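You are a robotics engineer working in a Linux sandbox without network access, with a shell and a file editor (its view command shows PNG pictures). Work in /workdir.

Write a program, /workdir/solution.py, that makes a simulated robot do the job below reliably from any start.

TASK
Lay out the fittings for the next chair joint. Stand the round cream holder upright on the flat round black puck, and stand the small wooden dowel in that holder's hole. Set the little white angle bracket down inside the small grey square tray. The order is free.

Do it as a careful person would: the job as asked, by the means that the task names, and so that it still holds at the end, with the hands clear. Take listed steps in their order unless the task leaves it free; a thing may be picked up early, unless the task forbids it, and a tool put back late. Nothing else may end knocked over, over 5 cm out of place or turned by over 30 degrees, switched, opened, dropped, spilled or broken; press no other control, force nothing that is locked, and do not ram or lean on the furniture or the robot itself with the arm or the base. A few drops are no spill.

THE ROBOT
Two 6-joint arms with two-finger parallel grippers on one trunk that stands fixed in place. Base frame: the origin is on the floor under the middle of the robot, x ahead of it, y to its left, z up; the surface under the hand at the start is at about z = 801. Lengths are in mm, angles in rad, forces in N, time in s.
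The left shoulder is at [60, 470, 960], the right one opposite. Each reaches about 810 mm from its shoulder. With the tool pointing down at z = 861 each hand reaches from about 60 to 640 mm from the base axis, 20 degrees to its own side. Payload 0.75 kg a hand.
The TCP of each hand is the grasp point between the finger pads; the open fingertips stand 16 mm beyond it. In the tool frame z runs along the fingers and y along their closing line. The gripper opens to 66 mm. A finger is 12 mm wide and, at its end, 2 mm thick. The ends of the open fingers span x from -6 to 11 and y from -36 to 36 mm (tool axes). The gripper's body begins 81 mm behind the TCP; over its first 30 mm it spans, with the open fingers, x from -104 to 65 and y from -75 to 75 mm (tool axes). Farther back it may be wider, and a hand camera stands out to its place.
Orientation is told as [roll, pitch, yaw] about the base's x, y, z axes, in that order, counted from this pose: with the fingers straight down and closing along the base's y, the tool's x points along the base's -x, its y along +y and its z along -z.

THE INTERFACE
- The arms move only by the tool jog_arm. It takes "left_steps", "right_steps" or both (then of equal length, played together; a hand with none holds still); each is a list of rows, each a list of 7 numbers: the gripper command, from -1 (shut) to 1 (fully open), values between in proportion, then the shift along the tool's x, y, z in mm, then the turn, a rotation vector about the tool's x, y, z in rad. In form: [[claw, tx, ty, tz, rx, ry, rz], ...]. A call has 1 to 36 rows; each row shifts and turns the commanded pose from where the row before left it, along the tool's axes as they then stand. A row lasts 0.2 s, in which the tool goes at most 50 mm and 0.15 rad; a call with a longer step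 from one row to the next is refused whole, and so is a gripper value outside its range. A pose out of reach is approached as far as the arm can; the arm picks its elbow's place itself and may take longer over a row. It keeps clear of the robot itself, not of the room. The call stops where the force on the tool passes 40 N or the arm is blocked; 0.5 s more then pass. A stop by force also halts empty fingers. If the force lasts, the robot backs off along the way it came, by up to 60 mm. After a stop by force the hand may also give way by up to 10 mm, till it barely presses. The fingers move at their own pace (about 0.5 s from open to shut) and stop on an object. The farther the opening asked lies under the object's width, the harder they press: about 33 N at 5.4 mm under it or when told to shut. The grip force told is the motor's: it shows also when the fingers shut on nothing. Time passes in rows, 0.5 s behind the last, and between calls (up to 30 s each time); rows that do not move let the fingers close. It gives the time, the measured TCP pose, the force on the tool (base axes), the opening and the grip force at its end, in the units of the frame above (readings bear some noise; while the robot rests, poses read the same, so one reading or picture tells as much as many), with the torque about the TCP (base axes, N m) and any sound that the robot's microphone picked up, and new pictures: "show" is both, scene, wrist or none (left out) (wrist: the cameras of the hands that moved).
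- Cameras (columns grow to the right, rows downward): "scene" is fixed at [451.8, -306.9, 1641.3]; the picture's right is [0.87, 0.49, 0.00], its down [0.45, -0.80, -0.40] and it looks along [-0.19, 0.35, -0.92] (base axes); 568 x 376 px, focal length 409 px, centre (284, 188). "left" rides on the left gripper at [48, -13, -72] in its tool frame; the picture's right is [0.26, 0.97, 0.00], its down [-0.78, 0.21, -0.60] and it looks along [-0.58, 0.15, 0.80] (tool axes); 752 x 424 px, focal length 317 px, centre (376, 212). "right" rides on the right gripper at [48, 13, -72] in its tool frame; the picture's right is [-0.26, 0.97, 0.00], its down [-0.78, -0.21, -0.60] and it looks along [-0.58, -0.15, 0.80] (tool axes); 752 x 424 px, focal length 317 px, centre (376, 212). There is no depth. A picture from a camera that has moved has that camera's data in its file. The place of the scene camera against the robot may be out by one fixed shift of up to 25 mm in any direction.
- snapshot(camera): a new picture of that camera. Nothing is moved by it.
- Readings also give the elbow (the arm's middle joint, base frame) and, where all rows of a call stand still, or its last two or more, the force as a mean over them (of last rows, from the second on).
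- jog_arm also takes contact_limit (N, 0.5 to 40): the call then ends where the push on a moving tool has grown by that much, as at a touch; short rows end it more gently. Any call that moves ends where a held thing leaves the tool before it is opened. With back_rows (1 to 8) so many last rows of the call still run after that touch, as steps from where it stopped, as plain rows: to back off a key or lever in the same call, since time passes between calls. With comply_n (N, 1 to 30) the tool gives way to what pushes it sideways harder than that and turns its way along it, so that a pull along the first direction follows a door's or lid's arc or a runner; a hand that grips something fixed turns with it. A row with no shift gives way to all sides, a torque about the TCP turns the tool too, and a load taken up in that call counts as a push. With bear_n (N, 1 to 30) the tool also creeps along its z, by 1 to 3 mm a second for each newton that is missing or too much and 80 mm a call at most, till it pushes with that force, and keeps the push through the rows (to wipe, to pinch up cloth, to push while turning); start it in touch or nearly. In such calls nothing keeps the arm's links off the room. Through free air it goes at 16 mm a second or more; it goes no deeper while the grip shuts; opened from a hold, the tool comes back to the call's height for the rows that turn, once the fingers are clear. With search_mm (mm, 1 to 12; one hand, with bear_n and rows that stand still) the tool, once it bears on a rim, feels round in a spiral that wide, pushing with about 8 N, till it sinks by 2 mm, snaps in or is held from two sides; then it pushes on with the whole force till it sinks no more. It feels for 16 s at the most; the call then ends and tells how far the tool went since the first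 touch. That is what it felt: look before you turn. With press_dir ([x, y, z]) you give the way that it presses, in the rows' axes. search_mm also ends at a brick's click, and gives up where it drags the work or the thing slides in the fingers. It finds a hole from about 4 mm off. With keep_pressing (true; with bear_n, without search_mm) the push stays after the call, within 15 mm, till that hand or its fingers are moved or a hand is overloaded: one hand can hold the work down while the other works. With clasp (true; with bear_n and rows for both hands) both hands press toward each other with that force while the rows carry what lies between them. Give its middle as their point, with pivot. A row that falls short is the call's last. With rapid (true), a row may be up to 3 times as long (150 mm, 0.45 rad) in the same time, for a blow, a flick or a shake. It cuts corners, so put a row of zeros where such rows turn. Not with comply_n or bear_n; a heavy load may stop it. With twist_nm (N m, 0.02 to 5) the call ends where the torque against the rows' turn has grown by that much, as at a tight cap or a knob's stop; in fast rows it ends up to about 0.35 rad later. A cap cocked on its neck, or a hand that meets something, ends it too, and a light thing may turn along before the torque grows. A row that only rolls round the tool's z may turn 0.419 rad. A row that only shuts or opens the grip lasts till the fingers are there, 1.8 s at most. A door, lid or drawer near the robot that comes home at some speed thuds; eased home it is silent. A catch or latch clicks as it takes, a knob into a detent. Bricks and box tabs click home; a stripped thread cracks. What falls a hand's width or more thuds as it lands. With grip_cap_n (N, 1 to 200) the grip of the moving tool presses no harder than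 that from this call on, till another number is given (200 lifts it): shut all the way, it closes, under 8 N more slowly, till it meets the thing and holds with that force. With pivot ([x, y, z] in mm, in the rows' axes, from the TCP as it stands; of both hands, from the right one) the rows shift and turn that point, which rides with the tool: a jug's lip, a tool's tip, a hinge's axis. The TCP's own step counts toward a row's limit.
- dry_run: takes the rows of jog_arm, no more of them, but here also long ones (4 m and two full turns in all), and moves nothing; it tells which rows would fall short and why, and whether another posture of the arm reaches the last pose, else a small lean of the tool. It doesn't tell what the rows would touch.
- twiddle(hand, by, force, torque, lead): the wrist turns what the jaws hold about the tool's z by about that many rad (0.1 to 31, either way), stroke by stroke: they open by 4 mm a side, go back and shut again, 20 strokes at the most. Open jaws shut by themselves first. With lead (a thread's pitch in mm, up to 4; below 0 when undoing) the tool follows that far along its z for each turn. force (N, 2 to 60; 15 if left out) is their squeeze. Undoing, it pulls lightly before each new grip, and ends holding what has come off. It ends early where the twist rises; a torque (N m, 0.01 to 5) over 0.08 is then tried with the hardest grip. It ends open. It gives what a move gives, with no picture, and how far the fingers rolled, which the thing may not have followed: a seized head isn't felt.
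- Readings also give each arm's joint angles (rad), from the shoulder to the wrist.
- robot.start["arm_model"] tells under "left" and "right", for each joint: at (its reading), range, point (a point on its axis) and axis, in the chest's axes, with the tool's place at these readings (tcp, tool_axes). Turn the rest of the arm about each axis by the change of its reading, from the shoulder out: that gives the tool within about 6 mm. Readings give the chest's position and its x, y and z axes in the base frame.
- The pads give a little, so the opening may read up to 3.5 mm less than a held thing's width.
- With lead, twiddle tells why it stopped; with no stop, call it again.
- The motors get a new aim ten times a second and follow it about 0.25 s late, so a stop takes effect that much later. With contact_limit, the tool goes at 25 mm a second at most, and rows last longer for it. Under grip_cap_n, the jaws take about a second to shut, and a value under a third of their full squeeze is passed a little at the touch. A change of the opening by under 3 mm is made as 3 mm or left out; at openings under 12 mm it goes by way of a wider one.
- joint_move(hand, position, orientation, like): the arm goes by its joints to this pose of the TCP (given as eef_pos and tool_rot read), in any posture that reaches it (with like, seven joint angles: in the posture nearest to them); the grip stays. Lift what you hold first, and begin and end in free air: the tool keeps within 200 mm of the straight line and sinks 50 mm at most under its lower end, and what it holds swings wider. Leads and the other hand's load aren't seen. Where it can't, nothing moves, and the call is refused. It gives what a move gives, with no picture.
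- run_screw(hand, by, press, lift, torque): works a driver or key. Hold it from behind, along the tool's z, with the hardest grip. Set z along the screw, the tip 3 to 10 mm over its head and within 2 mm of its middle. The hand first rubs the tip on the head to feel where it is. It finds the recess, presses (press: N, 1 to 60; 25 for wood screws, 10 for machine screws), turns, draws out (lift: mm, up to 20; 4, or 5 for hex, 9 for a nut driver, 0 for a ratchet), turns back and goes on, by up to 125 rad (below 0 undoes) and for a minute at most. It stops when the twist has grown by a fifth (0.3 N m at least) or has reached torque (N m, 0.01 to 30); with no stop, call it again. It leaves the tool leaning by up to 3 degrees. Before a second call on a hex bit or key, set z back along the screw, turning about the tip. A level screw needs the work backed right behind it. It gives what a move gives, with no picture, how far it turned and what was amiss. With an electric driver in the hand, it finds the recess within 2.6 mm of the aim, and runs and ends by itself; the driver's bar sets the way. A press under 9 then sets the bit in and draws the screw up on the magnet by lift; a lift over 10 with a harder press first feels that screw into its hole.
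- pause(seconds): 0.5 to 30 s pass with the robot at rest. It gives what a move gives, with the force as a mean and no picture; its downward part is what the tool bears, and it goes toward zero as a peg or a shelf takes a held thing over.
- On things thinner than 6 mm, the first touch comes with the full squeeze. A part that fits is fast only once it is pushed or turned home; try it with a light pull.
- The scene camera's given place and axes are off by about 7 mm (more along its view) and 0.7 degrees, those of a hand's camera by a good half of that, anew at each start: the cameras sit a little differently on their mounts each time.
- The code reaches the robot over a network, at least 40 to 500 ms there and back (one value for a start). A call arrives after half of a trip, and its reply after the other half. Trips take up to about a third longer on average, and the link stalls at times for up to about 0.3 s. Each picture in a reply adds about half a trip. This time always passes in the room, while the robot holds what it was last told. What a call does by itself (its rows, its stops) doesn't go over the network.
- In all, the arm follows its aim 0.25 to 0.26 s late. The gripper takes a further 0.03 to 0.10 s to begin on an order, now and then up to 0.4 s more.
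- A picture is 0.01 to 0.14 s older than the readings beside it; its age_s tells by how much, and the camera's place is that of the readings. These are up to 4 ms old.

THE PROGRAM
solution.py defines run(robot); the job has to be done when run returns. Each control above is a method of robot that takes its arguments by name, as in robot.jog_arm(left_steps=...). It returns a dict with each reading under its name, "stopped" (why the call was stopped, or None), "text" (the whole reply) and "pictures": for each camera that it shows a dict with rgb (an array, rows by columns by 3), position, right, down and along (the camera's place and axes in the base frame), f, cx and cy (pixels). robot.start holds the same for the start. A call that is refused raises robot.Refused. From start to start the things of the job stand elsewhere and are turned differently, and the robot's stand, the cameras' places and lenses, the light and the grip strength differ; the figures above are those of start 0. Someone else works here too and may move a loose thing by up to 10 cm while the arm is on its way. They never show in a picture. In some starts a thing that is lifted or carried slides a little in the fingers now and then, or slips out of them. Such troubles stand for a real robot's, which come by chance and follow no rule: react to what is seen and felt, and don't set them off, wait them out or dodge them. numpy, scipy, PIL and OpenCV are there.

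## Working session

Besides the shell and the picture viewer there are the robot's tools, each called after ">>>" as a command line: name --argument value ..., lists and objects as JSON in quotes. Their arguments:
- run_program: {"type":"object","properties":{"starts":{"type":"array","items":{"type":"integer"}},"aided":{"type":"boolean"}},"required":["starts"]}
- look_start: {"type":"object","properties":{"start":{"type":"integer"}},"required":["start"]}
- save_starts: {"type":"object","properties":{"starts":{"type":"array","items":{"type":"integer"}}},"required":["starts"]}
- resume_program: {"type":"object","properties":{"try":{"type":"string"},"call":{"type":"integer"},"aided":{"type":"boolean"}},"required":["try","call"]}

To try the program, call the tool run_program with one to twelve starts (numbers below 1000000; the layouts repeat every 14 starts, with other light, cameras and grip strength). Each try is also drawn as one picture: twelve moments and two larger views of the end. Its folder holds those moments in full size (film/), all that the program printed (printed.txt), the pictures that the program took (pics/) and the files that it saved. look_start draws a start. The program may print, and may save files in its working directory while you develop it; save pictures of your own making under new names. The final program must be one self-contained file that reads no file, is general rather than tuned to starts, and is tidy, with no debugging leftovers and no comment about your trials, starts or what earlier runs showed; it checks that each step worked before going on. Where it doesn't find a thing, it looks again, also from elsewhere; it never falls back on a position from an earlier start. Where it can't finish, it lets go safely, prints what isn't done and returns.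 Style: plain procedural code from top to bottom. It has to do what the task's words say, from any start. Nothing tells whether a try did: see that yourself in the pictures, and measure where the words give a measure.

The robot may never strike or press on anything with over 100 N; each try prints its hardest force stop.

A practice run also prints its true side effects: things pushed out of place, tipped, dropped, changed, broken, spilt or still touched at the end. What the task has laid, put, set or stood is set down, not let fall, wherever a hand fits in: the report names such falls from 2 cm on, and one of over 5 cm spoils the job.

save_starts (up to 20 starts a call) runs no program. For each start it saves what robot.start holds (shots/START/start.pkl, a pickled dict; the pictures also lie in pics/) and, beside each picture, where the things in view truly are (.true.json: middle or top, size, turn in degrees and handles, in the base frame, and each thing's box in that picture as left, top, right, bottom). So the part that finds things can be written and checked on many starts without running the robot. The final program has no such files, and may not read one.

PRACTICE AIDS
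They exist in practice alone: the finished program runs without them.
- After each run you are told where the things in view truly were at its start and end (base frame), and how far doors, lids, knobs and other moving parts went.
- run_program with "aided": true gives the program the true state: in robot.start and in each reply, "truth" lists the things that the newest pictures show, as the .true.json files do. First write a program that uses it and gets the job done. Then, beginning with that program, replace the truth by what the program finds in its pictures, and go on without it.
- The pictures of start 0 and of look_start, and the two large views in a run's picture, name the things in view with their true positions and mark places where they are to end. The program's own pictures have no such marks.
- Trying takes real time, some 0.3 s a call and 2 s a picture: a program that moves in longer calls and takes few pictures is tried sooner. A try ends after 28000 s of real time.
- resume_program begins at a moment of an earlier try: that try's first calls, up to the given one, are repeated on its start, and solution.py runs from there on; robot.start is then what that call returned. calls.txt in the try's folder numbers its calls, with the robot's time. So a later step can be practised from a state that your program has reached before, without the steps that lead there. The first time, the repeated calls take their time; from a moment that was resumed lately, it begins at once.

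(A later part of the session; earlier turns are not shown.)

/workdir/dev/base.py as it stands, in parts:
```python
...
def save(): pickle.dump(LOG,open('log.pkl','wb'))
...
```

>>> run_program --starts '[0]' --aided true

```text
start 0: the program ran to its end; ended at 812 s after 496 calls; force stops 0; side effects: none; picture: runs/008_start0/film.png
truly, at the start (base frame, mm): dowel holder 1 middle [322.0, 64.0, 819.0], turned -50.0 degrees; locating puck middle [520.0, -93.0, 808.0], turned -9.0 degrees; wooden dowel middle [380.0, 150.0, 805.0], turned -90.0 degrees; hole of dowel holder 1 top [322.0, 64.0, 815.0], turned -50.0 degrees; seat bracket middle [362.0, -256.0, 812.0], turned -108.0 degrees; bracket nest top [441.0, -238.0, 806.0], turned -15.0 degrees; bracket tray middle [441.0, -238.0, 809.0], turned -15.0 degrees
truly, at the end (base frame, mm): dowel holder 1 middle [300.0, 162.0, 819.0], turned -48.0 degrees; locating puck middle [520.0, -93.0, 808.0], turned -9.0 degrees; wooden dowel middle [380.0, 147.0, 805.0], turned 88.0 degrees; hole of dowel holder 1 top [300.0, 162.0, 815.0], turned -48.0 degrees; seat bracket middle [362.0, -256.0, 812.0], turned -108.0 degrees; bracket nest top [441.0, -238.0, 806.0], turned -15.0 degrees; short stop block middle [535.0, 638.0, 980.0], turned -110.0 degrees; bracket tray middle [441.0, -238.0, 809.0], turned -15.0 degrees; taped riser block middle [552.0, 562.0, 881.0], turned -90.0 degrees; long spacer block middle [520.0, -536.0, 825.0], turned -90.0 degrees
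3.4 1084.5] aim-p [ 0.7  1.5 -2.3] F [-1.8 -2.4  1.1] w 65.9  send<follow<move<travel
   #478 t=771 l  7 p [303.  170.4 894.1] aim-p [ 3.8 -3.2  8.6] F [-2.4 -0.1 -9.1] w 6.3  send<follow<move<travel
   #479 t=779 l 36 p [400.2 145.5 893.6] aim-p [ 0.6 -1.2 -3.5] F [-20.4  14.9  -1.4] w 6.3  send<follow<travel<let_go
   #480 t=781 l  3 p [400.4 145.8 893.1] aim-p [ 0.4 -1.5 -3. ] F [-16.4  12.1   1. ] w 6.3  send<follow<travel<let_go
   #481 t=784 l 10 p [399.9 146.2 828. ] aim-p [-1.1 -0.3 -7.3] F [ 5.  -2.3  5.8] w 6.3  send<follow<move<travel
   #482 t=785 l  3 p [397.3 147.4 814.5] aim-p [ 2.1 -1.5 -5.2] F [-15.5  12.7   4.8] w 6.3  send<follow<move<let_go
   #483 t=786 l  2 p [399.2 146.1 816. ] aim-p [ 6.4 -4.1 13.3] F [-0.3  2.  -5.8] w 6.3  send<follow<move<let_go
   #484 t=788 l  6 p [400.  145.1 814.3] aim-p [ -0.9   1.5 -16.3] F [-15.4  15.2  17. ] w 6.3  send<follow<ease<let_go
> release left
   #485 t=790 l  1 p [399.8 144.6 814.6] aim-p [ -0.7   2.  -16.6] F [11.  -7.2  1.8] w 14.8  send<set_opening<release<let_go
   #486 t=793 l 10 p [400.3 144.1 850. ] aim-p [ 3.5 -4.3 18.5] F [-1.3  0.3 -8.7] w 14.4  send<follow<move<release
   #487 t=794 l  1 p [400.7 143.6 851.8] aim-p [ 3.1 -3.8 16.7] F [-2.9  2.3 -7.8] w 65.9  send<set_opening<release<let_go
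   #488 t=798 l 16 p [401.7 143.4 967.2] aim-p [-1.3 -1.4 17.9] F [-2.3  1.4 -9. ] w 65.9  send<follow<move<travel
   #489 t=804 l 23 p [ 253.8  424.3 1093.6] aim-p [-2.6 -1.9 -0. ] F [10.6 -4.1  5.4] w 65.9  send<follow<travel<park
   #490 t=805 l  3 p [ 256.5  425.1 1084.3] aim-p [ 0.8 -4.  -4.2] F [-0.5  1.6  5.3] w 65.9  send<follow<move<travel
   #491 t=806 l  2 p [ 254.9  425.4 1086.2] aim-p [-1.6 -3.7  0.7] F [ 9.8 -1.6  8.4] w 65.9  send<follow<move<travel
   #492 t=808 l  2 p [ 257.4  424.9 1083.9] aim-p [ 2.2 -4.9  1.4] F [-7.5  1.8 -7.9] w 65.9  send<follow<move<travel
   #493 t=809 l  2 p [ 256.7  424.9 1085.8] aim-p [-0.7 -4.   4.9] F [ 4.5 -0.7 -4.2] w 65.9  send<follow<move<travel
   #494 t=810 l  2 p [ 256.   423.9 1084.8] aim-p [ 0.  -3.  -3.3] F [1.5 1.3 4. ] w 65.9  send<follow<move<travel
   #495 t=811 l  2 p [ 256.   423.9 1084. ] aim-p [ 2.1 -3.5  1.4] F [ -8.7   3.6 -10.7] w 65.9  send<follow<move<travel
   #496 t=812 l  2 p [ 255.2  423.9 1085.2] aim-p [ 0.2 -2.8  5.3] F [ 2.7  0.9 -7.6] w 65.9  send<follow<move<travel
Not done: the dowel does not stand in the holder.
Not done: the holder does not stand on the puck.
Not done: the bracket is not in the tray.
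calls 496 cpu 40
```

```bash
cd /workdir; head -230 runs/008_start0/printed.txt | cut -c1-190
```

```text
  fit #0 fingers 0.99 | [ 3.1  2.  -9.3][-0.1 -0.   0.1] find_mount<run
  fit #0 fingers 0.97 | [ 0.6 -3.8  0.2][ 0.2  0.2 -0.4] find_mount<run
> next_job
   #1 t=5 l 19 p [ 253.2  420.6 1087.3] aim-p [-3.5  0.3  1.5] F [10.7 -3.   6.4] w 65.9  send<follow<travel<park
   #2 t=6 l  2 p [ 253.3  421.5 1087.1] aim-p [ 1.9 -1.2 -0.3] F [-3.9  2.6  1.7] w 65.9  send<follow<move<travel
   #3 t=10 r 16 p [ 251.8 -421.7 1088.8] aim-p [-1.9 -0.  -0. ] F [10.2  4.5  5.5] w 65.9  send<follow<travel<park
   #4 t=11 r  2 p [ 252.5 -420.9 1087.2] aim-p [ 2.6  0.9 -0.4] F [-4.4 -2.5 -3.4] w 65.9  send<follow<move<travel
  find #5 scene holder 0.1s 0.97 way 0 [352.7  51.8 818.5] tilt [-0.  0.  0.] true [322.  64. 819.] err [ 30.7 -12.2  -0.5] survey<next_job<run
  find #5 scene dowel 0.2s 0.98 way 0 [410.3 135.2 805. ] tilt [-0.  0. -0.] true [380. 150. 805.] err [ 30.3 -14.8  -0. ] survey<next_job<run
  find #5 scene tray 0.3s 1.00 way 0 [ 470.  -247.5  809. ] tilt [ 0. -0. -0.] true [ 441. -238.  809.] err [29.  -9.5 -0. ] survey<next_job<run
  find #5 scene bracket 1.2s 0.99 way 0 [ 392.2 -265.4  812. ] tilt [-0.  0. -0.] true [ 362. -256.  812.] err [30.2 -9.4  0. ] survey<next_job<run
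  find #5 scene puck 0.5s 0.96 way 0 [ 548.5 -105.3  808. ] tilt [0. 0. 0.] true [520. -93. 808.] err [ 28.5 -12.3  -0. ] survey<next_job<run
> inspect holder
   #6 t=20 l 28 p [387.3 127.7 969.5] aim-p [ 1.5 -2.1 -3. ] F [-13.5   9.7  -0.4] w 65.9  send<follow<travel<inspect
   #7 t=24 l 12 p [388.9 127.4 883. ] aim-p [-1.5  2.4 -6.8] F [ 3.1 -1.   6.1] w 65.9  send<follow<move<travel
  find #8 left holder 0.0s NONE spot<inspect<next_job<run
  find #8 left holder 0.1s NONE spot<inspect<next_job<run
   #9 t=27 l 12 p [388.8 129.3 961.2] aim-p [ 1.1 -0.2 16.3] F [-1.5 -1.  -9.3] w 65.9  send<follow<move<travel
   #10 t=29 l  3 p [390.4 127.7 969.3] aim-p [-0.6 -2.7 15.3] F [ 0.3  0.3 -9.2] w 65.9  send<follow<move<travel
   #11 t=35 l 28 p [ 253.1  423.3 1086.5] aim-p [-2.6  0.5  2.1] F [10.7 -3.1  6.1] w 65.9  send<follow<travel<park
   #12 t=36 l  2 p [ 253.8  422.9 1083.4] aim-p [ 1.8 -1.5  1.6] F [-7.6  3.2 -9.2] w 65.9  send<follow<move<travel
   #13 t=43 r 27 p [373.4 -27.  969.6] aim-p [ 1.   1.5 -3.5] F [ -9.2 -10.7   0.4] w 65.9  send<follow<travel<inspect
   #14 t=46 r 12 p [375.  -28.  883.3] aim-p [-0.9 -2.3 -7.4] F [2.3 2.5 5.6] w 65.9  send<follow<move<travel
  find #15 right holder 0.1s NONE spot<inspect<next_job<run
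  find #15 right holder 0.2s 0.85 way 0 [278.8 124.1 798.2] tilt [-3.  -0.3  0. ] true [297. 151. 819.] err [-18.2 -26.9 -20.8] spot<inspect<next_job<run
> dowel_in_holder
< dowel_in_holder = False
> holder_on_puck
< holder_on_puck = False
< next_job = dowel
> pick dowel
   #16 t=50 r 12 p [375.3 -28.9 956.5] aim-p [ 0.8 -0.  18.2] F [-0.7  0.1 -8. ] w 65.9  send<follow<move<travel
   #17 t=51 r  3 p [375.3 -27.2 965.5] aim-p [-2.4 -0.7 14.7] F [14.6 12.4 -1.1] w 65.9  send<follow<move<travel
   #18 t=57 r 27 p [ 251.2 -422.  1086.2] aim-p [-1.7 -0.5  1.6] F [10.4  3.8  4.7] w 65.9  send<follow<travel<park
   #19 t=58 r  2 p [ 253.  -422.5 1082.9] aim-p [2.7 0.8 1.3] F [-6.1 -2.6 -7.7] w 65.9  send<follow<move<travel
   #20 t=66 l 36 p [380.8 139.  971.1] aim-p [  0.1 -10.4  -4.5] F [-7.  10.2  0.1] w 65.9  send<follow<travel<approach
   #21 t=68 l  3 p [379.4 133.2 968.4] aim-p [ 1.5 -4.6 -1.8] F [-7.7 12.3 -0.3] w 65.9  send<follow<travel<approach
   #22 t=70 l  9 p [379.  132.2 908. ] aim-p [-0.3  1.5 -7.1] F [ 0.9 -2.   7. ] w 65.9  send<follow<move<travel
  find #23 left dowel 0.2s 1.00 way 0 [379.7 145.8 806.3] tilt [-0.   0.1  0. ] true [380. 150. 805.] err [-0.3 -4.2  1.3] spot<approach<pick<run
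   #24 t=74 l  7 p [353.  142.7 871.4] aim-p [-2.5  3.2 -6.4] F [0.4 0.6 4.6] w 65.9  send<follow<move<pick
   #25 t=75 l  2 p [351.7 145.4 868.6] aim-p [-0.   1.6  6. ] F [  6.8 -12.9  -3.4] w 65.9  send<follow<move<pick
   #26 t=76 l  1 p [351.9 145.8 868.6] aim-p [-0.2  1.2  6. ] F [  5.9 -12.2  -3.2] w 31.8  send<set_opening<pick<run
  fit #27 dowel 1.00 | [-0.5  0.1  1. ][-0.  -0.1 -0.2] refine<pick<run
       dowel [379.4 146.  807.4] true [380. 150. 805.] err [-0.6 -4.   2.4]
   #28 t=79 l  9 p [355.9 146.9 832.6] aim-p [-0.6  3.1 -7.3] F [-0.7 -2.1  6.5] w 31.8  send<follow<move<pick
   #29 t=80 l  2 p [356.6 145.5 831.2] aim-p [-0.9  3.8 -6.9] F [-0.9 -1.9  6.5] w 31.8  send<follow<move<pick
   #30 t=81 l  2 p [359.4 144.3 833.2] aim-p [-0.2  0.7 -3.7] F [-8.  12.2  1.6] w 31.8  send<follow<move<pick
   #31 t=83 l  2 p [357.2 145.7 830.7] aim-p [-0.3  0.2  7. ] F [  6.7 -13.2  -4.7] w 31.8  send<follow<move<pick
  fit #32 dowel 1.00 | [-0.2  0.2  0.1][ 0.1 -0.2 -0. ] refine<pick<run
       dowel [379.2 146.2 807.5] true [380. 150. 805.] err [-0.8 -3.8  2.5]
   #33 t=84 l  3 p [357.2 147.4 820.6] aim-p [-1.5  3.  -5.8] F [ 0.2 -1.6  5.1] w 31.8  send<follow<move<pick
   #34 t=86 l  2 p [357.2 146.2 821.4] aim-p [ 3.5 -3.1 11.8] F [-0.8  1.9 -9.7] w 31.8  send<follow<move<pick
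   #35 t=87 l  2 p [358.3 146.6 822.5] aim-p [ 2.6 -3.4 11.4] F [-0.2  2.7 -8.8] w 31.8  send<follow<move<pick
  fit #36 dowel 1.00 | [-0.9  0.4 -1.1][ 0.  -0.2 -0. ] refine<pick<run
       dowel [378.3 146.5 806.4] true [380. 150. 805.] err [-1.7 -3.5  1.4]
   #37 t=89 l  5 p [358.6 146.1 817. ] aim-p [-2.2  3.5 -9.3] F [-1.5  2.1  8.1] w 31.8  send<follow<ease<pick
   #38 t=90 l  1 p [357.9 144.3 816.8] aim-p [-1.5  5.3 -9.1] F [-1.3  0.   8. ] w 15.2  send<set_opening<pick<run
   #39 t=92 l  1 p [357.9 143.9 816.8] aim-p [-1.5  5.7 -9.1] F [-1.1 -0.2  6.7] w 6.3  send<set_opening<pick<run
   #40 t=94 l  7 p [357.7 145.2 838.4] aim-p [ 2.8 -4.1 11.9] F [  0.5   1.8 -11. ] w 6.3  send<follow<move<pick
< pick = left
> put left dowel
> come_beside left dowel
   #41 t=96 l  5 p [358.  144.3 861.9] aim-p [ 2.1 -2.2 13.1] F [ -0.9   0.6 -10.2] w 6.3  send<follow<move<travel
   #42 t=101 l 23 p [389.4 174.4 868.4] aim-p [ 1.2  2.5 -3.3] F [-16.    4.6   3.9] w 6.3  send<follow<travel<come_beside
   #43 t=102 l  2 p [390.5 175.7 869.1] aim-p [2.8 2.7 9.6] F [-1.3 -0.9 -6.7] w 6.3  send<follow<move<travel
  fit #44 dowel 0.90 | [ 4.4  3.7 -4.2][-0.2 -1.1 -0.1] come_beside<put<run
       dowel [387.9 171.6 844.7] true [390. 173. 847.] err [-2.1 -1.4 -2.3]
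  find #44 left holder 0.1s 0.92 way 0 [296.6 152.  816.3] tilt [-0.   1.2 -0. ] true [297. 151. 819.] err [-0.4  1.  -2.7] spot<come_beside<put<run
   #45 t=106 l  8 p [341.2 274.7 880.3] aim-p [-0.4  4.2  6.9] F [13.9 -3.4 -8.8] w 6.3  send<follow<travel<come_beside
   #46 t=107 l  2 p [339.7 276.7 880.5] aim-p [1.  3.1 5.6] F [14.2 -3.2 -6.9] w 6.3  send<follow<move<travel
  fit #47 dowel 0.76 | [ 0.5  0.7 -0.1][-1.2  1.1  0. ] come_beside<put<run
       dowel [337.1 273.  856. ] true [340. 273. 858.] err [-2.9 -0.  -2. ]
  find #47 left holder 0.1s 0.89 way 0 [297.  154.1 814.7] tilt [ 1.   0.8 -0. ] true [297. 151. 819.] err [-0.   3.1 -4.3] spot<come_beside<put<run
> post_watcher right holder
   #48 t=114 r 28 p [355.   20.8 967.5] aim-p [ 1.7  2.5 -2.6] F [-10.  -13.4  -1.3] w 65.9  send<follow<travel<post_watcher
   #49 t=116 r  9 p [356.   20.5 910.1] aim-p [ 0.4 -2.4 -6.8] F [2.4 3.  5.8] w 65.9  send<follow<move<travel
  find #50 right holder 0.1s 0.88 way 0 [287.  127.9 798.1] tilt [-2.6 -1.6  0. ] true [297. 151. 819.] err [-10.  -23.1 -20.9] post_watcher<put<run
   #51 t=121 l 17 p [300.2 156.6 890.3] aim-p [ 0.4 -0.5 -3. ] F [-12.5   6.5   3.5] w 6.3  send<follow<move<put
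  fit #52 dowel 0.95 #52 holder 0.44 #53 dowel 0.94 #53 holder 0.89 | [1.4 2.  0.1][-3.   2.6  0.2] [-1.4 -1.8  0.2][ 0.4 -0.4 -0.1] [-0.3 -4.8 -0.1][ 0.5 -0.4  0.1] watch<put<run
       dowel [298.7 154.7 865.5] true [301. 154. 868.] err [-2.3  0.7 -2.5]
       holder [296.3 151.  816.4] true [297. 151. 819.] err [-0.7  0.  -2.6]
   #54 t=124 l  4 p [295.2 151.7 884.1] aim-p [0.2 0.8 6. ] F [14.8 -5.9 -5.9] w 6.3  send<follow<move<put
   #55 t=125 l  2 p [294.3 151.1 883.3] aim-p [ 2.1  0.9 -4.9] F [-8.4  6.4  3.2] w 6.3  send<follow<move<put
   #56 t=126 l  2 p [297.1 150.8 884.3] aim-p [ 2.8  1.7 -5.5] F [-11.7   6.7   3.4] w 6.3  send<follow<move<put
   #57 t=127 l  2 p [298.5 150.7 883.4] aim-p [-1.2  3.2 -6.8] F [ 4.2 -2.2  5.6] w 6.3  send<follow<move<put
   #58 t=129 l  2 p [295.8 151.5 882.5] aim-p [-2.8  3.  -6. ] F [-2.4  1.2  4.1] w 6.3  send<follow<move<put
   #59 t=130 l  2 p [295.5 151.7 881.5] aim-p [ 0.1  1.2 -3.2] F [-11.2   5.6   2.9] w 6.3  send<follow<move<put
   #60 t=131 l  2 p [295.5 151.5 881.8] aim-p [1.5 0.4 7.9] F [12.2 -5.6 -6.6] w 6.3  send<follow<move<put
   #61 t=132 l  2 p [295.5 151.5 882.6] aim-p [2.  0.2 8. ] F [10.8 -6.2 -7.3] w 6.3  send<follow<move<put
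  fit #62 dowel 0.90 #62 holder 0.47 #63 dowel 0.89 #63 holder 0.88 | [0.5 1.  0.3][-0.5  0.3  0.1] [1.2 0.9 0.5][ 0.3 -0.   1.1] [ 1.4 -0.2 -1.8][ 0.2 -0.2 -0.2] watch<put<run
       dowel [295.5 151.7 857.9] true [296. 151. 860.] err [-0.5  0.7 -2.1]
       holder [297.  151.3 817. ] true [297. 151. 819.] err [-0.   0.3 -2. ]
   #64 t=134 l  2 p [296.4 152.6 882. ] aim-p [ 1.6  2.1 -4. ] F [-11.3   4.7   3.2] w 6.3  send<follow<move<put
   #65 t=136 l  2 p [297.3 152.2 882.6] aim-p [-0.3  0.4 -3.8] F [-8.6  5.3  3.1] w 6.3  send<follow<move<put
   #66 t=137 l  2 p [298.8 148.9 883.4] aim-p [ 3.1 -0.3 10.4] F [-0.8  1.8 -7.5] w 6.3  send<follow<move<put
   #67 t=138 l  2 p [299.2 150.1 884.1] aim-p [-1.6  4.   8. ] F [11.4 -7.  -7.4] w 6.3  send<follow<move<put
   #68 t=139 l  2 p [296.5 152.2 883.6] aim-p [-1.7  1.8  7.7] F [ 6.6 -5.1 -8.4] w 6.3  send<follow<move<put
   #69 t=140 l  2 p [296.  151.4 883.1] aim-p [-0.2  1.6  7.4] F [14.5 -6.4 -7.1] w 6.3  send<follow<move<put
   #70 t=141 l  2 p [296.2 150.8 883.7] aim-p [ 2.3  0.8 -4.8] F [-11.6   7.5   3. ] w 6.3  send<follow<move<put
   #71 t=143 l  2 p [298.6 149.9 883. ] aim-p [ 1.2  2.6 -4.5] F [-12.8   5.8   2.1] w 6.3  send<follow<move<put
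  fit #72 dowel 0.87 #72 holder 0.54 #73 dowel 0.86 #73 holder 0.88 | [0.2 0.3 0. ][-0.5  0.5  0. ] [-0.1 -0.1 -0.1][0.2 0.1 0.5] [-0.4  0.3 -1.9][ 0.4  0.4 -0.1] watch<put<run
       dowel [298.8 150.2 858.3] true [300. 149. 861.] err [-1.2  1.2 -2.7]
       holder [296.9 150.9 817. ] true [297. 151. 819.] err [-0.1 -0.1 -2. ]
   #74 t=145 l  2 p [298.3 151.6 883.5] aim-p [-0.3  2.3  7. ] F [14.7 -7.8 -6.8] w 6.3  send<follow<move<put
   #75 t=146 l  2 p [296.9 151.2 883. ] aim-p [-0.8  1.6  7.2] F [14.6 -6.8 -6.4] w 6.3  send<follow<move<put
  fit #76 dowel 0.89 #76 holder 0.47 #77 dowel 0.86 #77 holder 0.88 | [0.1 0.2 0.1][-0.2  0.1  0. ] [0.1 0.3 0.3][0.2 0.2 0.2] [ 0.3 -0.   0.1][0.1 0.1 0. ] watch<put<run
       dowel [297.2 151.5 858.4] true [298. 151. 861.] err [-0.8  0.5 -2.6]
       holder [297.2 151.  817.2] true [297. 151. 819.] err [ 0.2 -0.  -1.8]
   #78 t=149 l  6 p [296.  149.4 878.4] aim-p [ -2.6   5.  -13.8] F [ 3.1  0.1 12.4] w 6.3  send<follow<ease<put
  fit #79 dowel 0.86 #79 holder 0.60 #80 dowel 0.80 #80 holder 0.88 | [0.8 1.6 3.2][1.1 1.7 0.1] [0.2 0.7 0.3][-0.   0.1 -0.1] [0.3 0.7 0.2][0.2 0.4 0.1] watch<put<run
       dowel [296.7 151.3 857. ] true [296. 149. 856.] err [0.7 2.3 1. ]
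       holder [297.6 151.5 817.5] true [297. 150. 819.] err [ 0.6  1.5 -1.5]
   #81 t=151 l  2 p [295.9 147.2 882.6] aim-p [3.9 1.2 7.8] F [ 9.8 -5.2 -6.5] w 6.3  send<follow<move<put
   #82 t=152 l  2 p [296.5 149.9 879.4] aim-p [ 2.1  2.1 -4.1] F [-4.1  2.6  3.6] w 6.3  send<follow<move<put
   #83 t=154 l  2 p [296.6 149.9 879.2] aim-p [ 1.3  0.1 -2.5] F [-4.9  2.6  3.1] w 6.3  send<follow<move<put
   #84 t=155 l  2 p [296.3 149.7 879.2] aim-p [ 1.4 -0.3 -1.6] F [-12.3   6.3   2.1] w 6.3  send<follow<move<put
   #85 t=156 l  2 p [294.3 150.1 878.6] aim-p [0.9 0.5 8. ] F [13.4 -7.5 -6.2] w 6.3  send<follow<move<put
   #86 t=157 l  2 p [296.1 150.  879.4] aim-p [ 4.1 -1.4 10.5] F [-2.5  2.  -6.5] w 6.3  send<follow<move<put
   #87 t=158 l  2 p [296.7 149.  880.5] aim-p [ 3.5 -1.6 10.6] F [-1.4  1.6 -8.7] w 6.3  send<follow<move<put
   #88 t=160 l  2 p [296.6 149.4 880.8] aim-p [1.8 1.  8.1] F [13.6 -9.4 -6.5] w 6.3  send<follow<move<put
  fit #89 dowel 0.91 #89 holder 0.54 #90 dowel 0.86 #90 holder 0.88 | [ 1.   1.3 -1.4][0.9 0.  0.1] [0.8 1.3 1.2][-0.1  0.1 -0.4] [ 0.4  2.2 -0.4][-0.2  0.2  0.1] watch<put<run
       dowel [299.2 153.3 858.2] true [298. 150. 858.] err [1.2 3.3 0.2]
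       holder [298.6 152.8 818.7] true [297. 150. 819.] err [ 1.6  2.8 -0.3]
   #91 t=162 l  2 p [295.7 149.1 882.4] aim-p [ 0.7 -0.5  9.8] F [ 7.8 -2.7 -9.3] w 6.3  send<follow<move<put
   #92 t=163 l  2 p [296.8 148.3 883.8] aim-p [ 2.5 -1.6 10.6] F [-2.3  0.  -8.5] w 6.3  send<follow<move<put
   #93 t=164 l  2 p [296.9 148.5 883.7] aim-p [-0.7  1.1  7.2] F [ 6.7 -4.8 -6.1] w 6.3  send<follow<move<put
   #94 t=165 l  2 p [296.4 148.4 883.8] aim-p [-0.7  0.5  7. ] F [12.5 -6.2 -7. ] w 6.3  send<follow<move<put
   #95 t=167 l  2 p [295.5 148.3 880.9] aim-p [-2.6  2.2 -4.7] F [-0.9  1.5  4. ] w 6.3  send<follow<move<put
   #96 t=168 l  2 p [295.  147.5 882.6] aim-p [ 4.4  0.  10.1] F [-1.1  1.1 -8.5] w 6.3  send<follow<move<put
   #97 t=169 l  2 p [294.1 148.9 883.2] aim-p [3.1 2.2 7.2] F [13.7 -8.6 -6.5] w 6.3  send<follow<move<put
   #98 t=170 l  2 p [295.6 148.7 884. ] aim-p [ 2.2  2.6 -4.1] F [-13.2   6.4   3.3] w 6.3  send<follow<move<put
  fit #99 dowel 0.84 #99 holder 0.45 #100 dowel 0.85 #100 holder 0.87 | [-0.1 -0.2 -0.9][ 0.7 -0.6 -0. ] [0.3 0.5 0.8][ 0.  -0.1  0.4] [ 1.7 -2.5  2.1][ 0.1 -0.7 -0.1] watch<put<run
       dowel [298.4 152.6 860.8] true [297. 149. 862.] err [ 1.4  3.6 -1.2]
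       holder [299.  153.4 819.5] true [297. 150. 819.] err [2.  3.4 0.5]
   #101 t=173 l  6 p [297.4 148.2 878.7] aim-p [ -1.    3.  -10.2] F [3.5 0.5 9.8] w 6.3  send<follow<ease<put
  fit #102 dowel 0.90 #102 holder 0.72 #103 dowel 0.80 #103 holder 0.87 | [0.3 0.4 0.1][ 0.1 -0.   0. ] [ 0.3 -0.2 -0.6][ 0.1 -0.4  0.5] [-0.4  1.2 -1.5][-0.1  0.1 -0.1] watch<put<run
       dowel [300.4 152.3 855.5] true [299. 149. 856.] err [ 1.4  3.3 -0.5]
       holder [299.  153.1 818.9] true [297. 150. 819.] err [ 2.   3.1 -0.1]
   #104 t=176 l  3 p [296.5 147.9 883.3] aim-p [-0.9  1.4  8.1] F [11.5 -6.3 -6.8] w 6.3  send<follow<move<put
   #105 t=177 l  2 p [296.1 147.8 883.4] aim-p [-1.2  2.1  8.2] F [10.7 -6.7 -7.8] w 6.3  send<follow<move<put
   #106 t=178 l  2 p [296.5 149.7 884.4] aim-p [-0.3  1.2  8. ] F [12.5 -8.7 -7.3] w 6.3  send<follow<move<put
   #107 t=179 l  2 p [295.5 148.3 882.9] aim-p [-0.1  0.3 -2.1] F [-12.4   7.    2.4] w 6.3  send<follow<move<put
  fit #108 dowel 0.89 #108 holder 0.44 #109 dowel 0.85 #109 holder 0.88 | [-0.2 -0.4  0.8][ 0.3 -0.5 -0. ] [-0.1 -0.1  0.4][ 0.  -0.1 -0.2] [-0.3  0.5 -0.1][ 0.2 -0.2  0.1] watch<put<run
       dowel [298.2 152.  860.6] true [297. 148. 861.] err [ 1.2  4.  -0.4]
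       holder [298.5 152.9 819.2] true [297. 150. 819.] err [1.5 2.9 0.2]
   #110 t=182 l  6 p [294.3 146.3 878.5] aim-p [ -1.5   3.7 -11.3] F [ 0.4  1.1 11.8] w 6.3  send<follow<ease<put
  fit #111 dowel 0.94 #111 holder 0.44 #112 dowel 0.82 #112 holder 0.87 | [0.1 0.1 0. ][ 0.2 -0.4  0. ] [ 0.  -0.3 -0.5][ 0.1 -0.2  0.4] [ 0.1 -0.8 -0.2][-0.1 -0.1 -0.1] watch<put<run
       dowel [296.9 149.9 856.2] true [296. 146. 856.] err [0.9 3.9 0.2]
       holder [298.4 152.5 818.7] true [297. 149. 819.] err [ 1.4  3.5 -0.3]
   #113 t=185 l  3 p [295.2 148.6 883.3] aim-p [3.3 0.5 8.9] F [ 3.  -4.5 -8.8] w 6.3  send<follow<move<put
  fit #114 dowel 0.88 #114 holder 0.44 #115 dowel 0.86 #115 holder 0.85 | [-0.3 -0.5 -0.6][ 0.6 -0.6 -0. ] [ 0.2 -0.   0.6][ 0.1 -0.   0. ] [ 0.8 -1.2  1.2][ 0.  -0.4  0. ] watch<put<run
       dowel [297.6 151.8 860.6] true [297. 149. 861.] err [ 0.6  2.8 -0.4]
       holder [298.3 152.3 819.3] true [297. 149. 819.] err [1.3 3.3 0.3]
   #116 t=188 l  6 p [295.2 148.7 874.7] aim-p [-1.4  2.5 -7.1] F [-1.   1.6  5.7] w 6.3  send<follow<ease<put
  fit #117 dowel 0.91 #117 holder 0.79 #118 dowel 0.78 #118 holder 0.87 | [0.3 0.4 0.1][ 0.2 -0.1  0. ] [0.6 0.4 0.3][-0.1 -0.3 -0.1] [-0.2  2.3 -1. ][ 0.1 -0.   0.1] watch<put<run
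       dowel [297.8 152.2 852. ] true [297. 149. 852.] err [0.8 3.2 0. ]
       holder [298.9 152.7 819.5] true [297. 149. 819.] err [1.9 3.7 0.5]
   #119 t=191 l  6 p [295.1 148.9 866.7] aim-p [-0.8  2.7 -7.6] F [ 2.3 -1.5  5.6] w 6.3  send<follow<ease<put
  fit #120 dowel 0.91 #120 holder 0.84 #121 dowel 0.55 #121 holder 0.87 | [0.1 0.1 0. ][-0.5  0.3 -0. ] [-0.2 -0.3 -0.8][-0.7 -0.1  0.3] [-0.2  0.1 -1. ][-0.4  0.2  0.1] watch<put<run
       dowel [297.5 152.3 843.9] true [296. 149. 844.] err [ 1.5  3.3 -0.1]
       holder [298.3 152.7 818.7] true [297. 149. 819.] err [ 1.3  3.7 -0.3]
   #122 t=193 l  4 p [294.6 149.8 861.7] aim-p [ 0.8  1.4 -6.1] F [-4.5  3.   6.2] w 6.3  send<follow<ease<put
  fit #123 dowel 0.94 #123 holder 0.87 #124 dowel 0.11 #124 holder 0.87 | [-2.3 -3.7 -1.2][-3.1  2.2 -0.2] [-0.5  0.9  0. ][-0.7  1.   0.7] [-0.6  1.8 -0.9][-0.9  1.5  0.1] watch<put<run
       dowel [293.9 149.1 837. ] true [296. 150. 839.] err [-2.1 -0.9 -2. ]
       holder [298.  154.4 818.7] true [296. 149. 819.] err [ 2.   5.4 -0.3]
   #125 t=197 l  8 p [298.8 156.6 884.5] aim-p [ 3.8 -0.2  9.5] F [-3.  -0.3 -9.9] w 6.3  send<follow<move<put
   #126 t=198 l  2 p [298.9 156.2 886.4] aim-p [ 3.7 -1.2  7.8] F [ 0.8  0.6 -7.9] w 6.3  send<follow<move<put
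   #127 t=199 l  2 p [299.8 155.6 887.1] aim-p [ 1.6 -0.7 -3.9] F [-12.4   6.7   3.4] w 6.3  send<follow<move<put
   #128 t=200 l  2 p [299.7 154.9 886.1] aim-p [ 1.1  0.2 -4.2] F [-8.9  5.3  5. ] w 6.3  send<follow<move<put
   #129 t=201 l  2 p [297.5 156.1 884.3] aim-p [-1.   3.3 -6.5] F [ 2.8 -1.8  4.6] w 6.3  send<follow<move<put
   #130 t=203 l  2 p [298.9 155.  884.7] aim-p [ 2.1  2.5 -4.5] F [-12.    5.7   1.8] w 6.3  send<follow<move<put
   #131 t=204 l  2 p [300.2 156.3 884.7] aim-p [1.1 1.8 6. ] F [12.3 -8.2 -7.5] w 6.3  send<follow<move<put
   #132 t=205 l  2 p [300.2 156.4 885.3] aim-p [-0.  -0.6  6.6] F [12.  -5.5 -7. ] w 6.3  send<follow<move<put
  fit #133 dowel 0.83 #133 holder 0.44 #134 dowel 0.90 #134 holder 0.88 | [ 0.5  0.8 -0. ][ 1.5 -1.5  0.1] [-1.5 -0.1 -2.3][0.2 0.4 0.2] [-2.3 -4.4 -3. ][ 0.2 -0.  -0.1] watch<put<run
       dowel [300.8 157.2 860.8] true [301. 156. 863.] err [-0.2  1.2 -2.2]
       holder [297.4 154.8 816.5] true [297. 154. 819.] err [ 0.4  0.8 -2.5]
   #135 t=207 l  3 p [296.  153.6 881.7] aim-p [-1.6  1.2 -6.7] F [ 2.6 -0.1  6.1] w 6.3  send<follow<move<put
   #136 t=208 l  2 p [297.  154.6 883. ] aim-p [ 3.4 -0.3  8.5] F [-4.8  0.9 -8.6] w 6.3  send<follow<move<put
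   #137 t=210 l  2 p [297.8 154.1 881.2] aim-p [ 0.6 -1.1 -3.5] F [-9.8  7.1  3.8] w 6.3  send<follow<move<put
   #138 t=211 l  2 p [297.1 153.  883.1] aim-p [0.2 0.  6.2] F [14.2 -7.3 -6.9] w 6.3  send<follow<move<put
   #139 t=212 l  2 p [295.7 153.8 882.7] aim-p [-0.9  1.9 -5.2] F [ 3.8 -4.4  2.2] w 6.3  send<follow<move<put
   #140 t=213 l  2 p [296.1 154.3 882.3] aim-p [ 3.3  0.6 -4.5] F [-12.1   6.2   2.5] w 6.3  send<follow<move<put
   #141 t=214 l  2 p [297.3 153.8 882.7] aim-p [ 3.  -0.4 -3.9] F [-10.3   6.6   2.7] w 6.3  send<follow<move<put
  fit #142 dowel 0.89 #142 holder 0.45 #143 dowel 0.85 #143 holder 0.88 | [0.2 0.3 0. ][-0.  -0.1  0. ] [-0.3  0.5  0.6][ 0.3  0.1 -0.5] [ 0.3 -1.   1.3][ 0.2 -0.3  0.2] watch<put<run
       dowel [298.3 154.9 858.3] true [299. 154. 860.] err [-0.7  0.9 -1.7]
       holder [297.7 154.9 817.1] true [297. 154. 819.] err [ 0.7  0.9 -1.9]
   #144 t=216 l  2 p [297.5 153.4 884.5] aim-p [ 0.2 -0.4  5. ] F [14.1 -5.6 -6.2] w 6.3  send<follow<move<put
   #145 t=218 l  2 p [295.7 153.1 884.3] aim-p [-1.6  1.5 -6.5] F [3.6 0.1 3. ] w 6.3  send<follow<move<put
   #146 t=219 l  2 p [295.5 154.3 881.4] aim-p [ 1.9  0.8 -3.6] F [-10.6   4.    2.3] w 6.3  send<follow<move<put
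   #147 t=220 l  2 p [296.7 153.8 882.1] aim-p [ 3.9 -1.3  9.5] F [-2.1  0.5 -9.3] w 6.3  send<follow<move<put
  fit #148 dowel 0.90 #148 holder 0.45 #149 dowel 0.87 #149 holder 0.88 | [0.  0.1 0.1][-0.1 -0.   0. ] [-0.2  0.2 -0.2][ 0.2 -0.1 -0.2] [-0.3  0.2 -0.3][0.2 0.2 0.1] watch<put<run
       dowel [297.7 154.9 857.7] true [298. 154. 860.] err [-0.3  0.9 -2.3]
       holder [297.5 154.6 816.9] true [297. 154. 819.] err [ 0.5  0.6 -2.1]
   #150 t=223 l  6 p [298.6 150.9 878.3] aim-p [ -2.4   4.5 -13.4] F [-5.6  4.5 14.4] w 6.3  send<follow<ease<put
  fit #151 dowel 0.88 #151 holder 0.53 #152 dowel 0.77 #152 holder 0.87 | [0.7 1.3 1. ][ 1.6 -0.4  0.2] [0.8 0.6 0.2][ 0.   0.1 -0.1] [0.8 0.7 0.5][0.2 0.  0.1] watch<put<run
       dowel [300.4 153.1 855.2] true [300. 151. 856.] err [ 0.4  2.1 -0.8]
       holder [298.3 155.  817.2] true [297. 154. 819.] err [ 1.3  1.  -1.8]
   #153 t=226 l  3 p [296.7 151.8 882.1] aim-p [0.  2.5 6.1] F [11.2 -7.3 -6.6] w 6.3  send<follow<move<put
   #154 t=227 l  2 p [296.6 152.  882.1] aim-p [1.  2.7 5.1] F [ 9.6 -6.3 -6.3] w 6.3  send<follow<move<put
   #155 t=228 l  2 p [295.9 153.3 881.7] aim-p [1.4 2.  5.3] F [10.7 -6.8 -6.3] w 6.3  send<follow<move<put
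   #156 t=229 l  2 p [296.2 151.7 881.5] aim-p [ 4.1 -0.5  8.4] F [-1.6  1.4 -7. ] w 6.3  send<follow<move<put
   #157 t=230 l  2 p [296.8 151.7 880.5] aim-p [ 1.3  2.3 -2.9] F [-12.6   5.8   2.6] w 6.3  send<follow<move<put
   #158 t=232 l  2 p [295.4 153.5 881.4] aim-p [0.5 2.3 7.2] F [11.1 -7.8 -7.6] w 6.3  send<follow<move<put
   #159 t=233 l  2 p [295.1 153.6 881.9] aim-p [ 1.3 -0.6  7.5] F [ 6.6 -2.2 -6.7] w 6.3  send<follow<move<put
   #160 t=234 l  2 p [296.2 153.7 882. ] aim-p [ 4.1 -2.2  8.8] F [-0.3  0.7 -9.5] w 6.3  send<follow<move<put
  fit #161 dowel 0.90 #161 holder 0.44 #162 dowel 0.87 #162 holder 0.87 | [0.4 0.6 0.1][ 0.2 -0.3  0. ] [0.5 1.1 1.1][ 0.1 -0.   0.2] [0.4 1.4 0.7][ 0.2 -0.1  0.1] watch<put<run
       dowel [298.5 156.6 859. ] true [298. 154. 860.] err [ 0.5  2.6 -1. ]
       holder [298.9 156.1 818.2] true [297. 154. 819.] err [ 1.9  2.1 -0.8]
   #163 t=236 l  2 p [297.3 153.4 883.7] aim-p [ 2.2  1.  -4.1] F [-13.5   6.5   3.1] w 6.3  send<follow<move<put
  fit #164 dowel 0.86 #164 holder 0.38 #165 dowel 0.85 #165 holder 0.88 | [-0.1 -0.1 -0.4][-0.5  0.3 -0. ] [-0.1 -1.1 -0.7][0.  0.2 0.2] [-1.   0.7 -1.9][-0.   0.7 -0.1] watch<put<run
       dowel [299.  155.7 860.2] true [298. 153. 862.] err [ 1.   2.7 -1.8]
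       holder [298.8 154.9 817.5] true [297. 154. 819.] err [ 1.8  0.9 -1.5]
   #166 t=239 l  6 p [297.  153.7 872.1] aim-p [-1.3  2.4 -7.1] F [ 2.4 -0.7  5.9] w 6.3  send<follow<ease<put
Trying again: the dowel won't go to its seat.
   #167 t=242 r 10 p [355.9  17.2 956.9] aim-p [ 2.3  0.4 20.8] F [-0.8  0.  -8.3] w 65.9  send<follow<move<travel
   #168 t=243 r  3 p [355.5  18.  963.3] aim-p [ 0.1  0.  17.4] F [14.1 13.5 -2.3] w 65.9  send<follow<move<travel
   #169 t=250 r 29 p [ 252.5 -421.7 1089.3] aim-p [-1.9 -0.9  0.5] F [10.   3.3  5.8] w 65.9  send<follow<travel<park
   #170 t=251 r  2 p [ 254.2 -422.  1086.4] aim-p [2.8 0.9 0.2] F [-5.4 -0.7 -7.1] w 65.9  send<follow<move<travel
   #171 t=253 l  5 p [296.4 154.3 900.5] aim-p [ 3.7 -0.5  9.1] F [-2.3  0.5 -9.8] w 6.3  send<follow<move<travel
   #172 t=259 l 26 p [355.2 147.1 898.5] aim-p [-2.3  0.5 -8. ] F [ 1.2 -1.3  6.6] w 6.3  send<follow<travel<let_go
   #173 t=262 l 11 p [352.9 145.  823.8] aim-p [-1.7  3.  -8.7] F [ 1.1 -2.   6. ] w 6.3  send<follow<move<travel
   #174 t=264 l  3 p [355.  145.1 816. ] aim-p [ -1.    4.8 -13.2] F [-5.8  2.4 13.7] w 6.3  send<follow<move<let_go
   #175 t=265 l  2 p [355.5 144.7 815.9] aim-p [ -0.3   2.9 -14.1] F [-9.9 15.7 16. ] w 6.3  send<follow<move<let_go
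   #176 t=266 l  2 p [355.8 144.4 816.1] aim-p [ -0.5   3.1 -14.1] F [-10.5  13.   16.1] w 6.3  send<follow<move<let_go
   #177 t=267 l  2 p [356.1 144.2 816.1] aim-p [ -0.9   3.4 -14.1] F [-8.4 13.3 15.4] w 6.3  send<follow<move<let_go
   #178 t=268 l  2 p [356.5 144.1 815.8] aim-p [ -3.5   7.8 -16.8] F [-4.7  1.6 18.1] w 6.3  send<follow<move<let_go
   #179 t=269 l  2 p [356.5 144.2 815.7] aim-p [ -4.9   8.7 -18.1] F [-2.8  1.3 18.2] w 6.3  send<follow<move<let_go
   #180 t=271 l  2 p [356.6 144.2 815.7] aim-p [ -6.    9.3 -19. ] F [-4.  -3.7 19.8] w 6.3  send<follow<move<let_go
   #181 t=272 l  2 p [356.5 144.2 815.8] aim-p [ -7.5   9.9 -19.4] F [ 1.2 -4.6 16.9] w 6.3  send<follow<move<let_go
   #182 t=274 l  6 p [357.2 143.  816. ] aim-p [ -6.6   7.8 -25.6] F [-5.9  3.5 27.4] w 6.3  send<follow<ease<let_go
```

View /workdir/runs/008_start0/film.png

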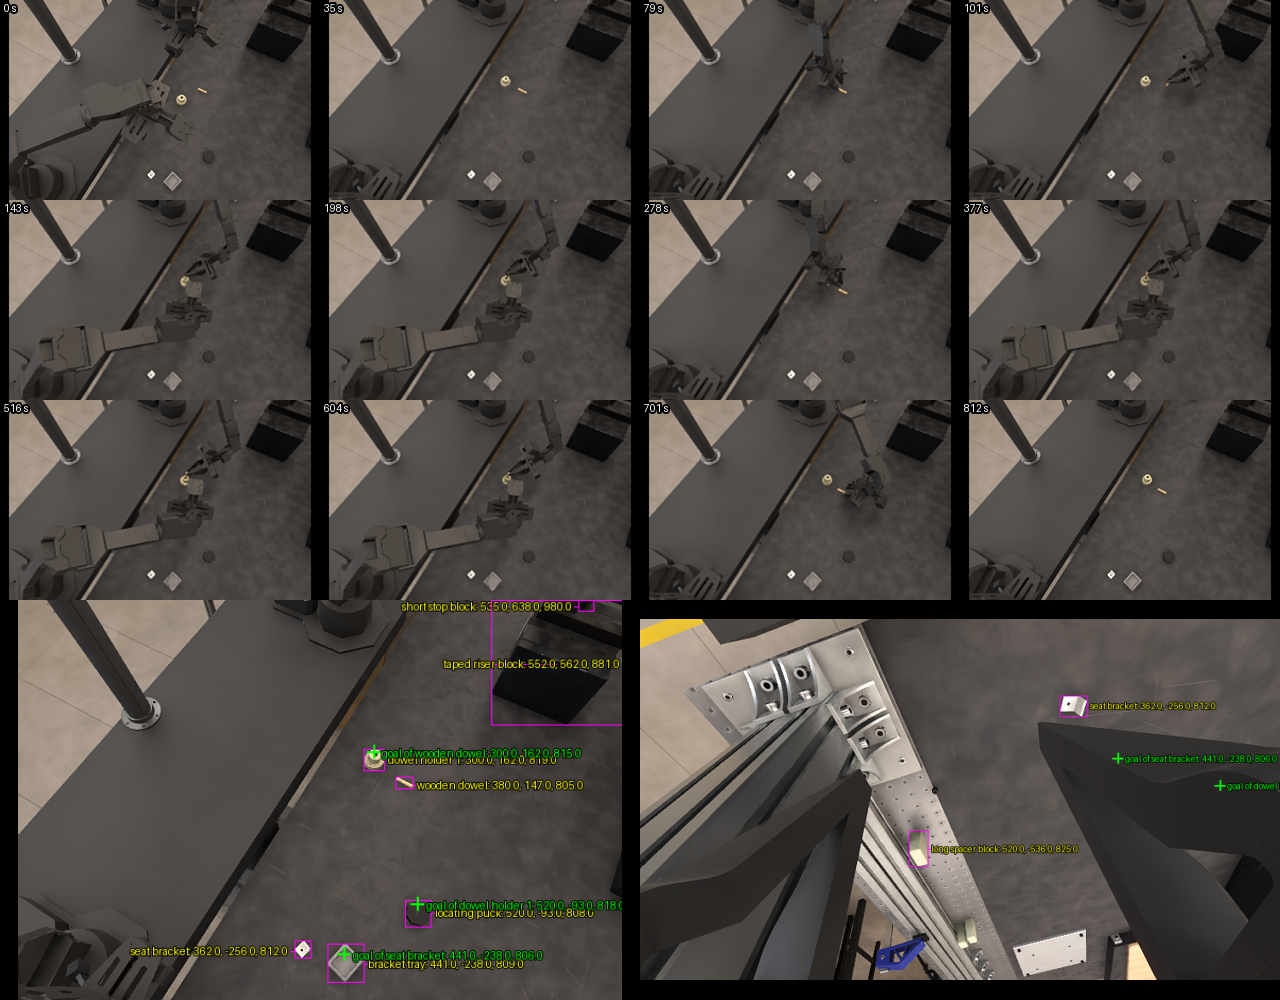

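```bash
cd /workdir; ls runs/008_start0 | head -70 | tr '\n' ' '; cat > dev/ov.py <<'EOF'
import sys,glob,numpy as np
from PIL import Image
# ov.py run ids...  (a-b ranges allowed)
run=sys.argv[1]; run=run if '/' in run else glob.glob(f'/workdir/runs/{int(run):03d}_*')[0]
ids=[]
for a in sys.argv[2:]:
    ids+=list(range(int(a.split('-')[0]),int(a.split('-')[-1])+1))
fs=[f for i in ids for f in sorted(glob.glob(f'{run}/o_{i:03d}_*'))][:12]
ims=[Image.open(f) for f in fs]; cols=3 if len(ims)<=9 else 4
W=Image.new('RGB',(500*min(cols,len(ims)),500*(-(-len(ims)//cols))))
for k,i in enumerate(ims): W.paste(i,(500*(k%cols),500*(k//cols)))
W.save('/workdir/m.png'); print(len(fs))
EOF
python3 dev/ov.py 8 8 15 23 36 44 47 50 52 53
```

```text
calls.txt film film.png log.pkl o_000_001.png o_000_002.png o_008_003.png o_008_004.png o_015_005.png o_015_006.png o_023_007.png o_027_008.png o_032_009.png o_036_010.png o_044_011.png o_044_012.png o_047_013.png o_047_014.png o_050_015.png o_052_016.png o_053_017.png o_062_018.png o_063_019.png o_072_020.png o_073_021.png o_076_022.png o_077_023.png o_079_024.png o_080_025.png o_089_026.png o_090_027.png o_099_028.png o_100_029.png o_102_030.png o_103_031.png o_108_032.png o_109_033.png o_111_034.png o_112_035.png o_114_036.png o_115_037.png o_117_038.png o_118_039.png o_120_040.png o_121_041.png o_123_042.png o_124_043.png o_133_044.png o_134_045.png o_142_046.png o_143_047.png o_148_048.png o_149_049.png o_151_050.png o_152_051.png o_161_052.png o_162_053.png o_164_054.png o_165_055.png o_193_056.png o_197_057.png o_202_058.png o_205_059.png o_207_060.png o_216_061.png o_216_062.png o_219_063.png o_222_064.png o_223_065.png o_228_066.png 12
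```

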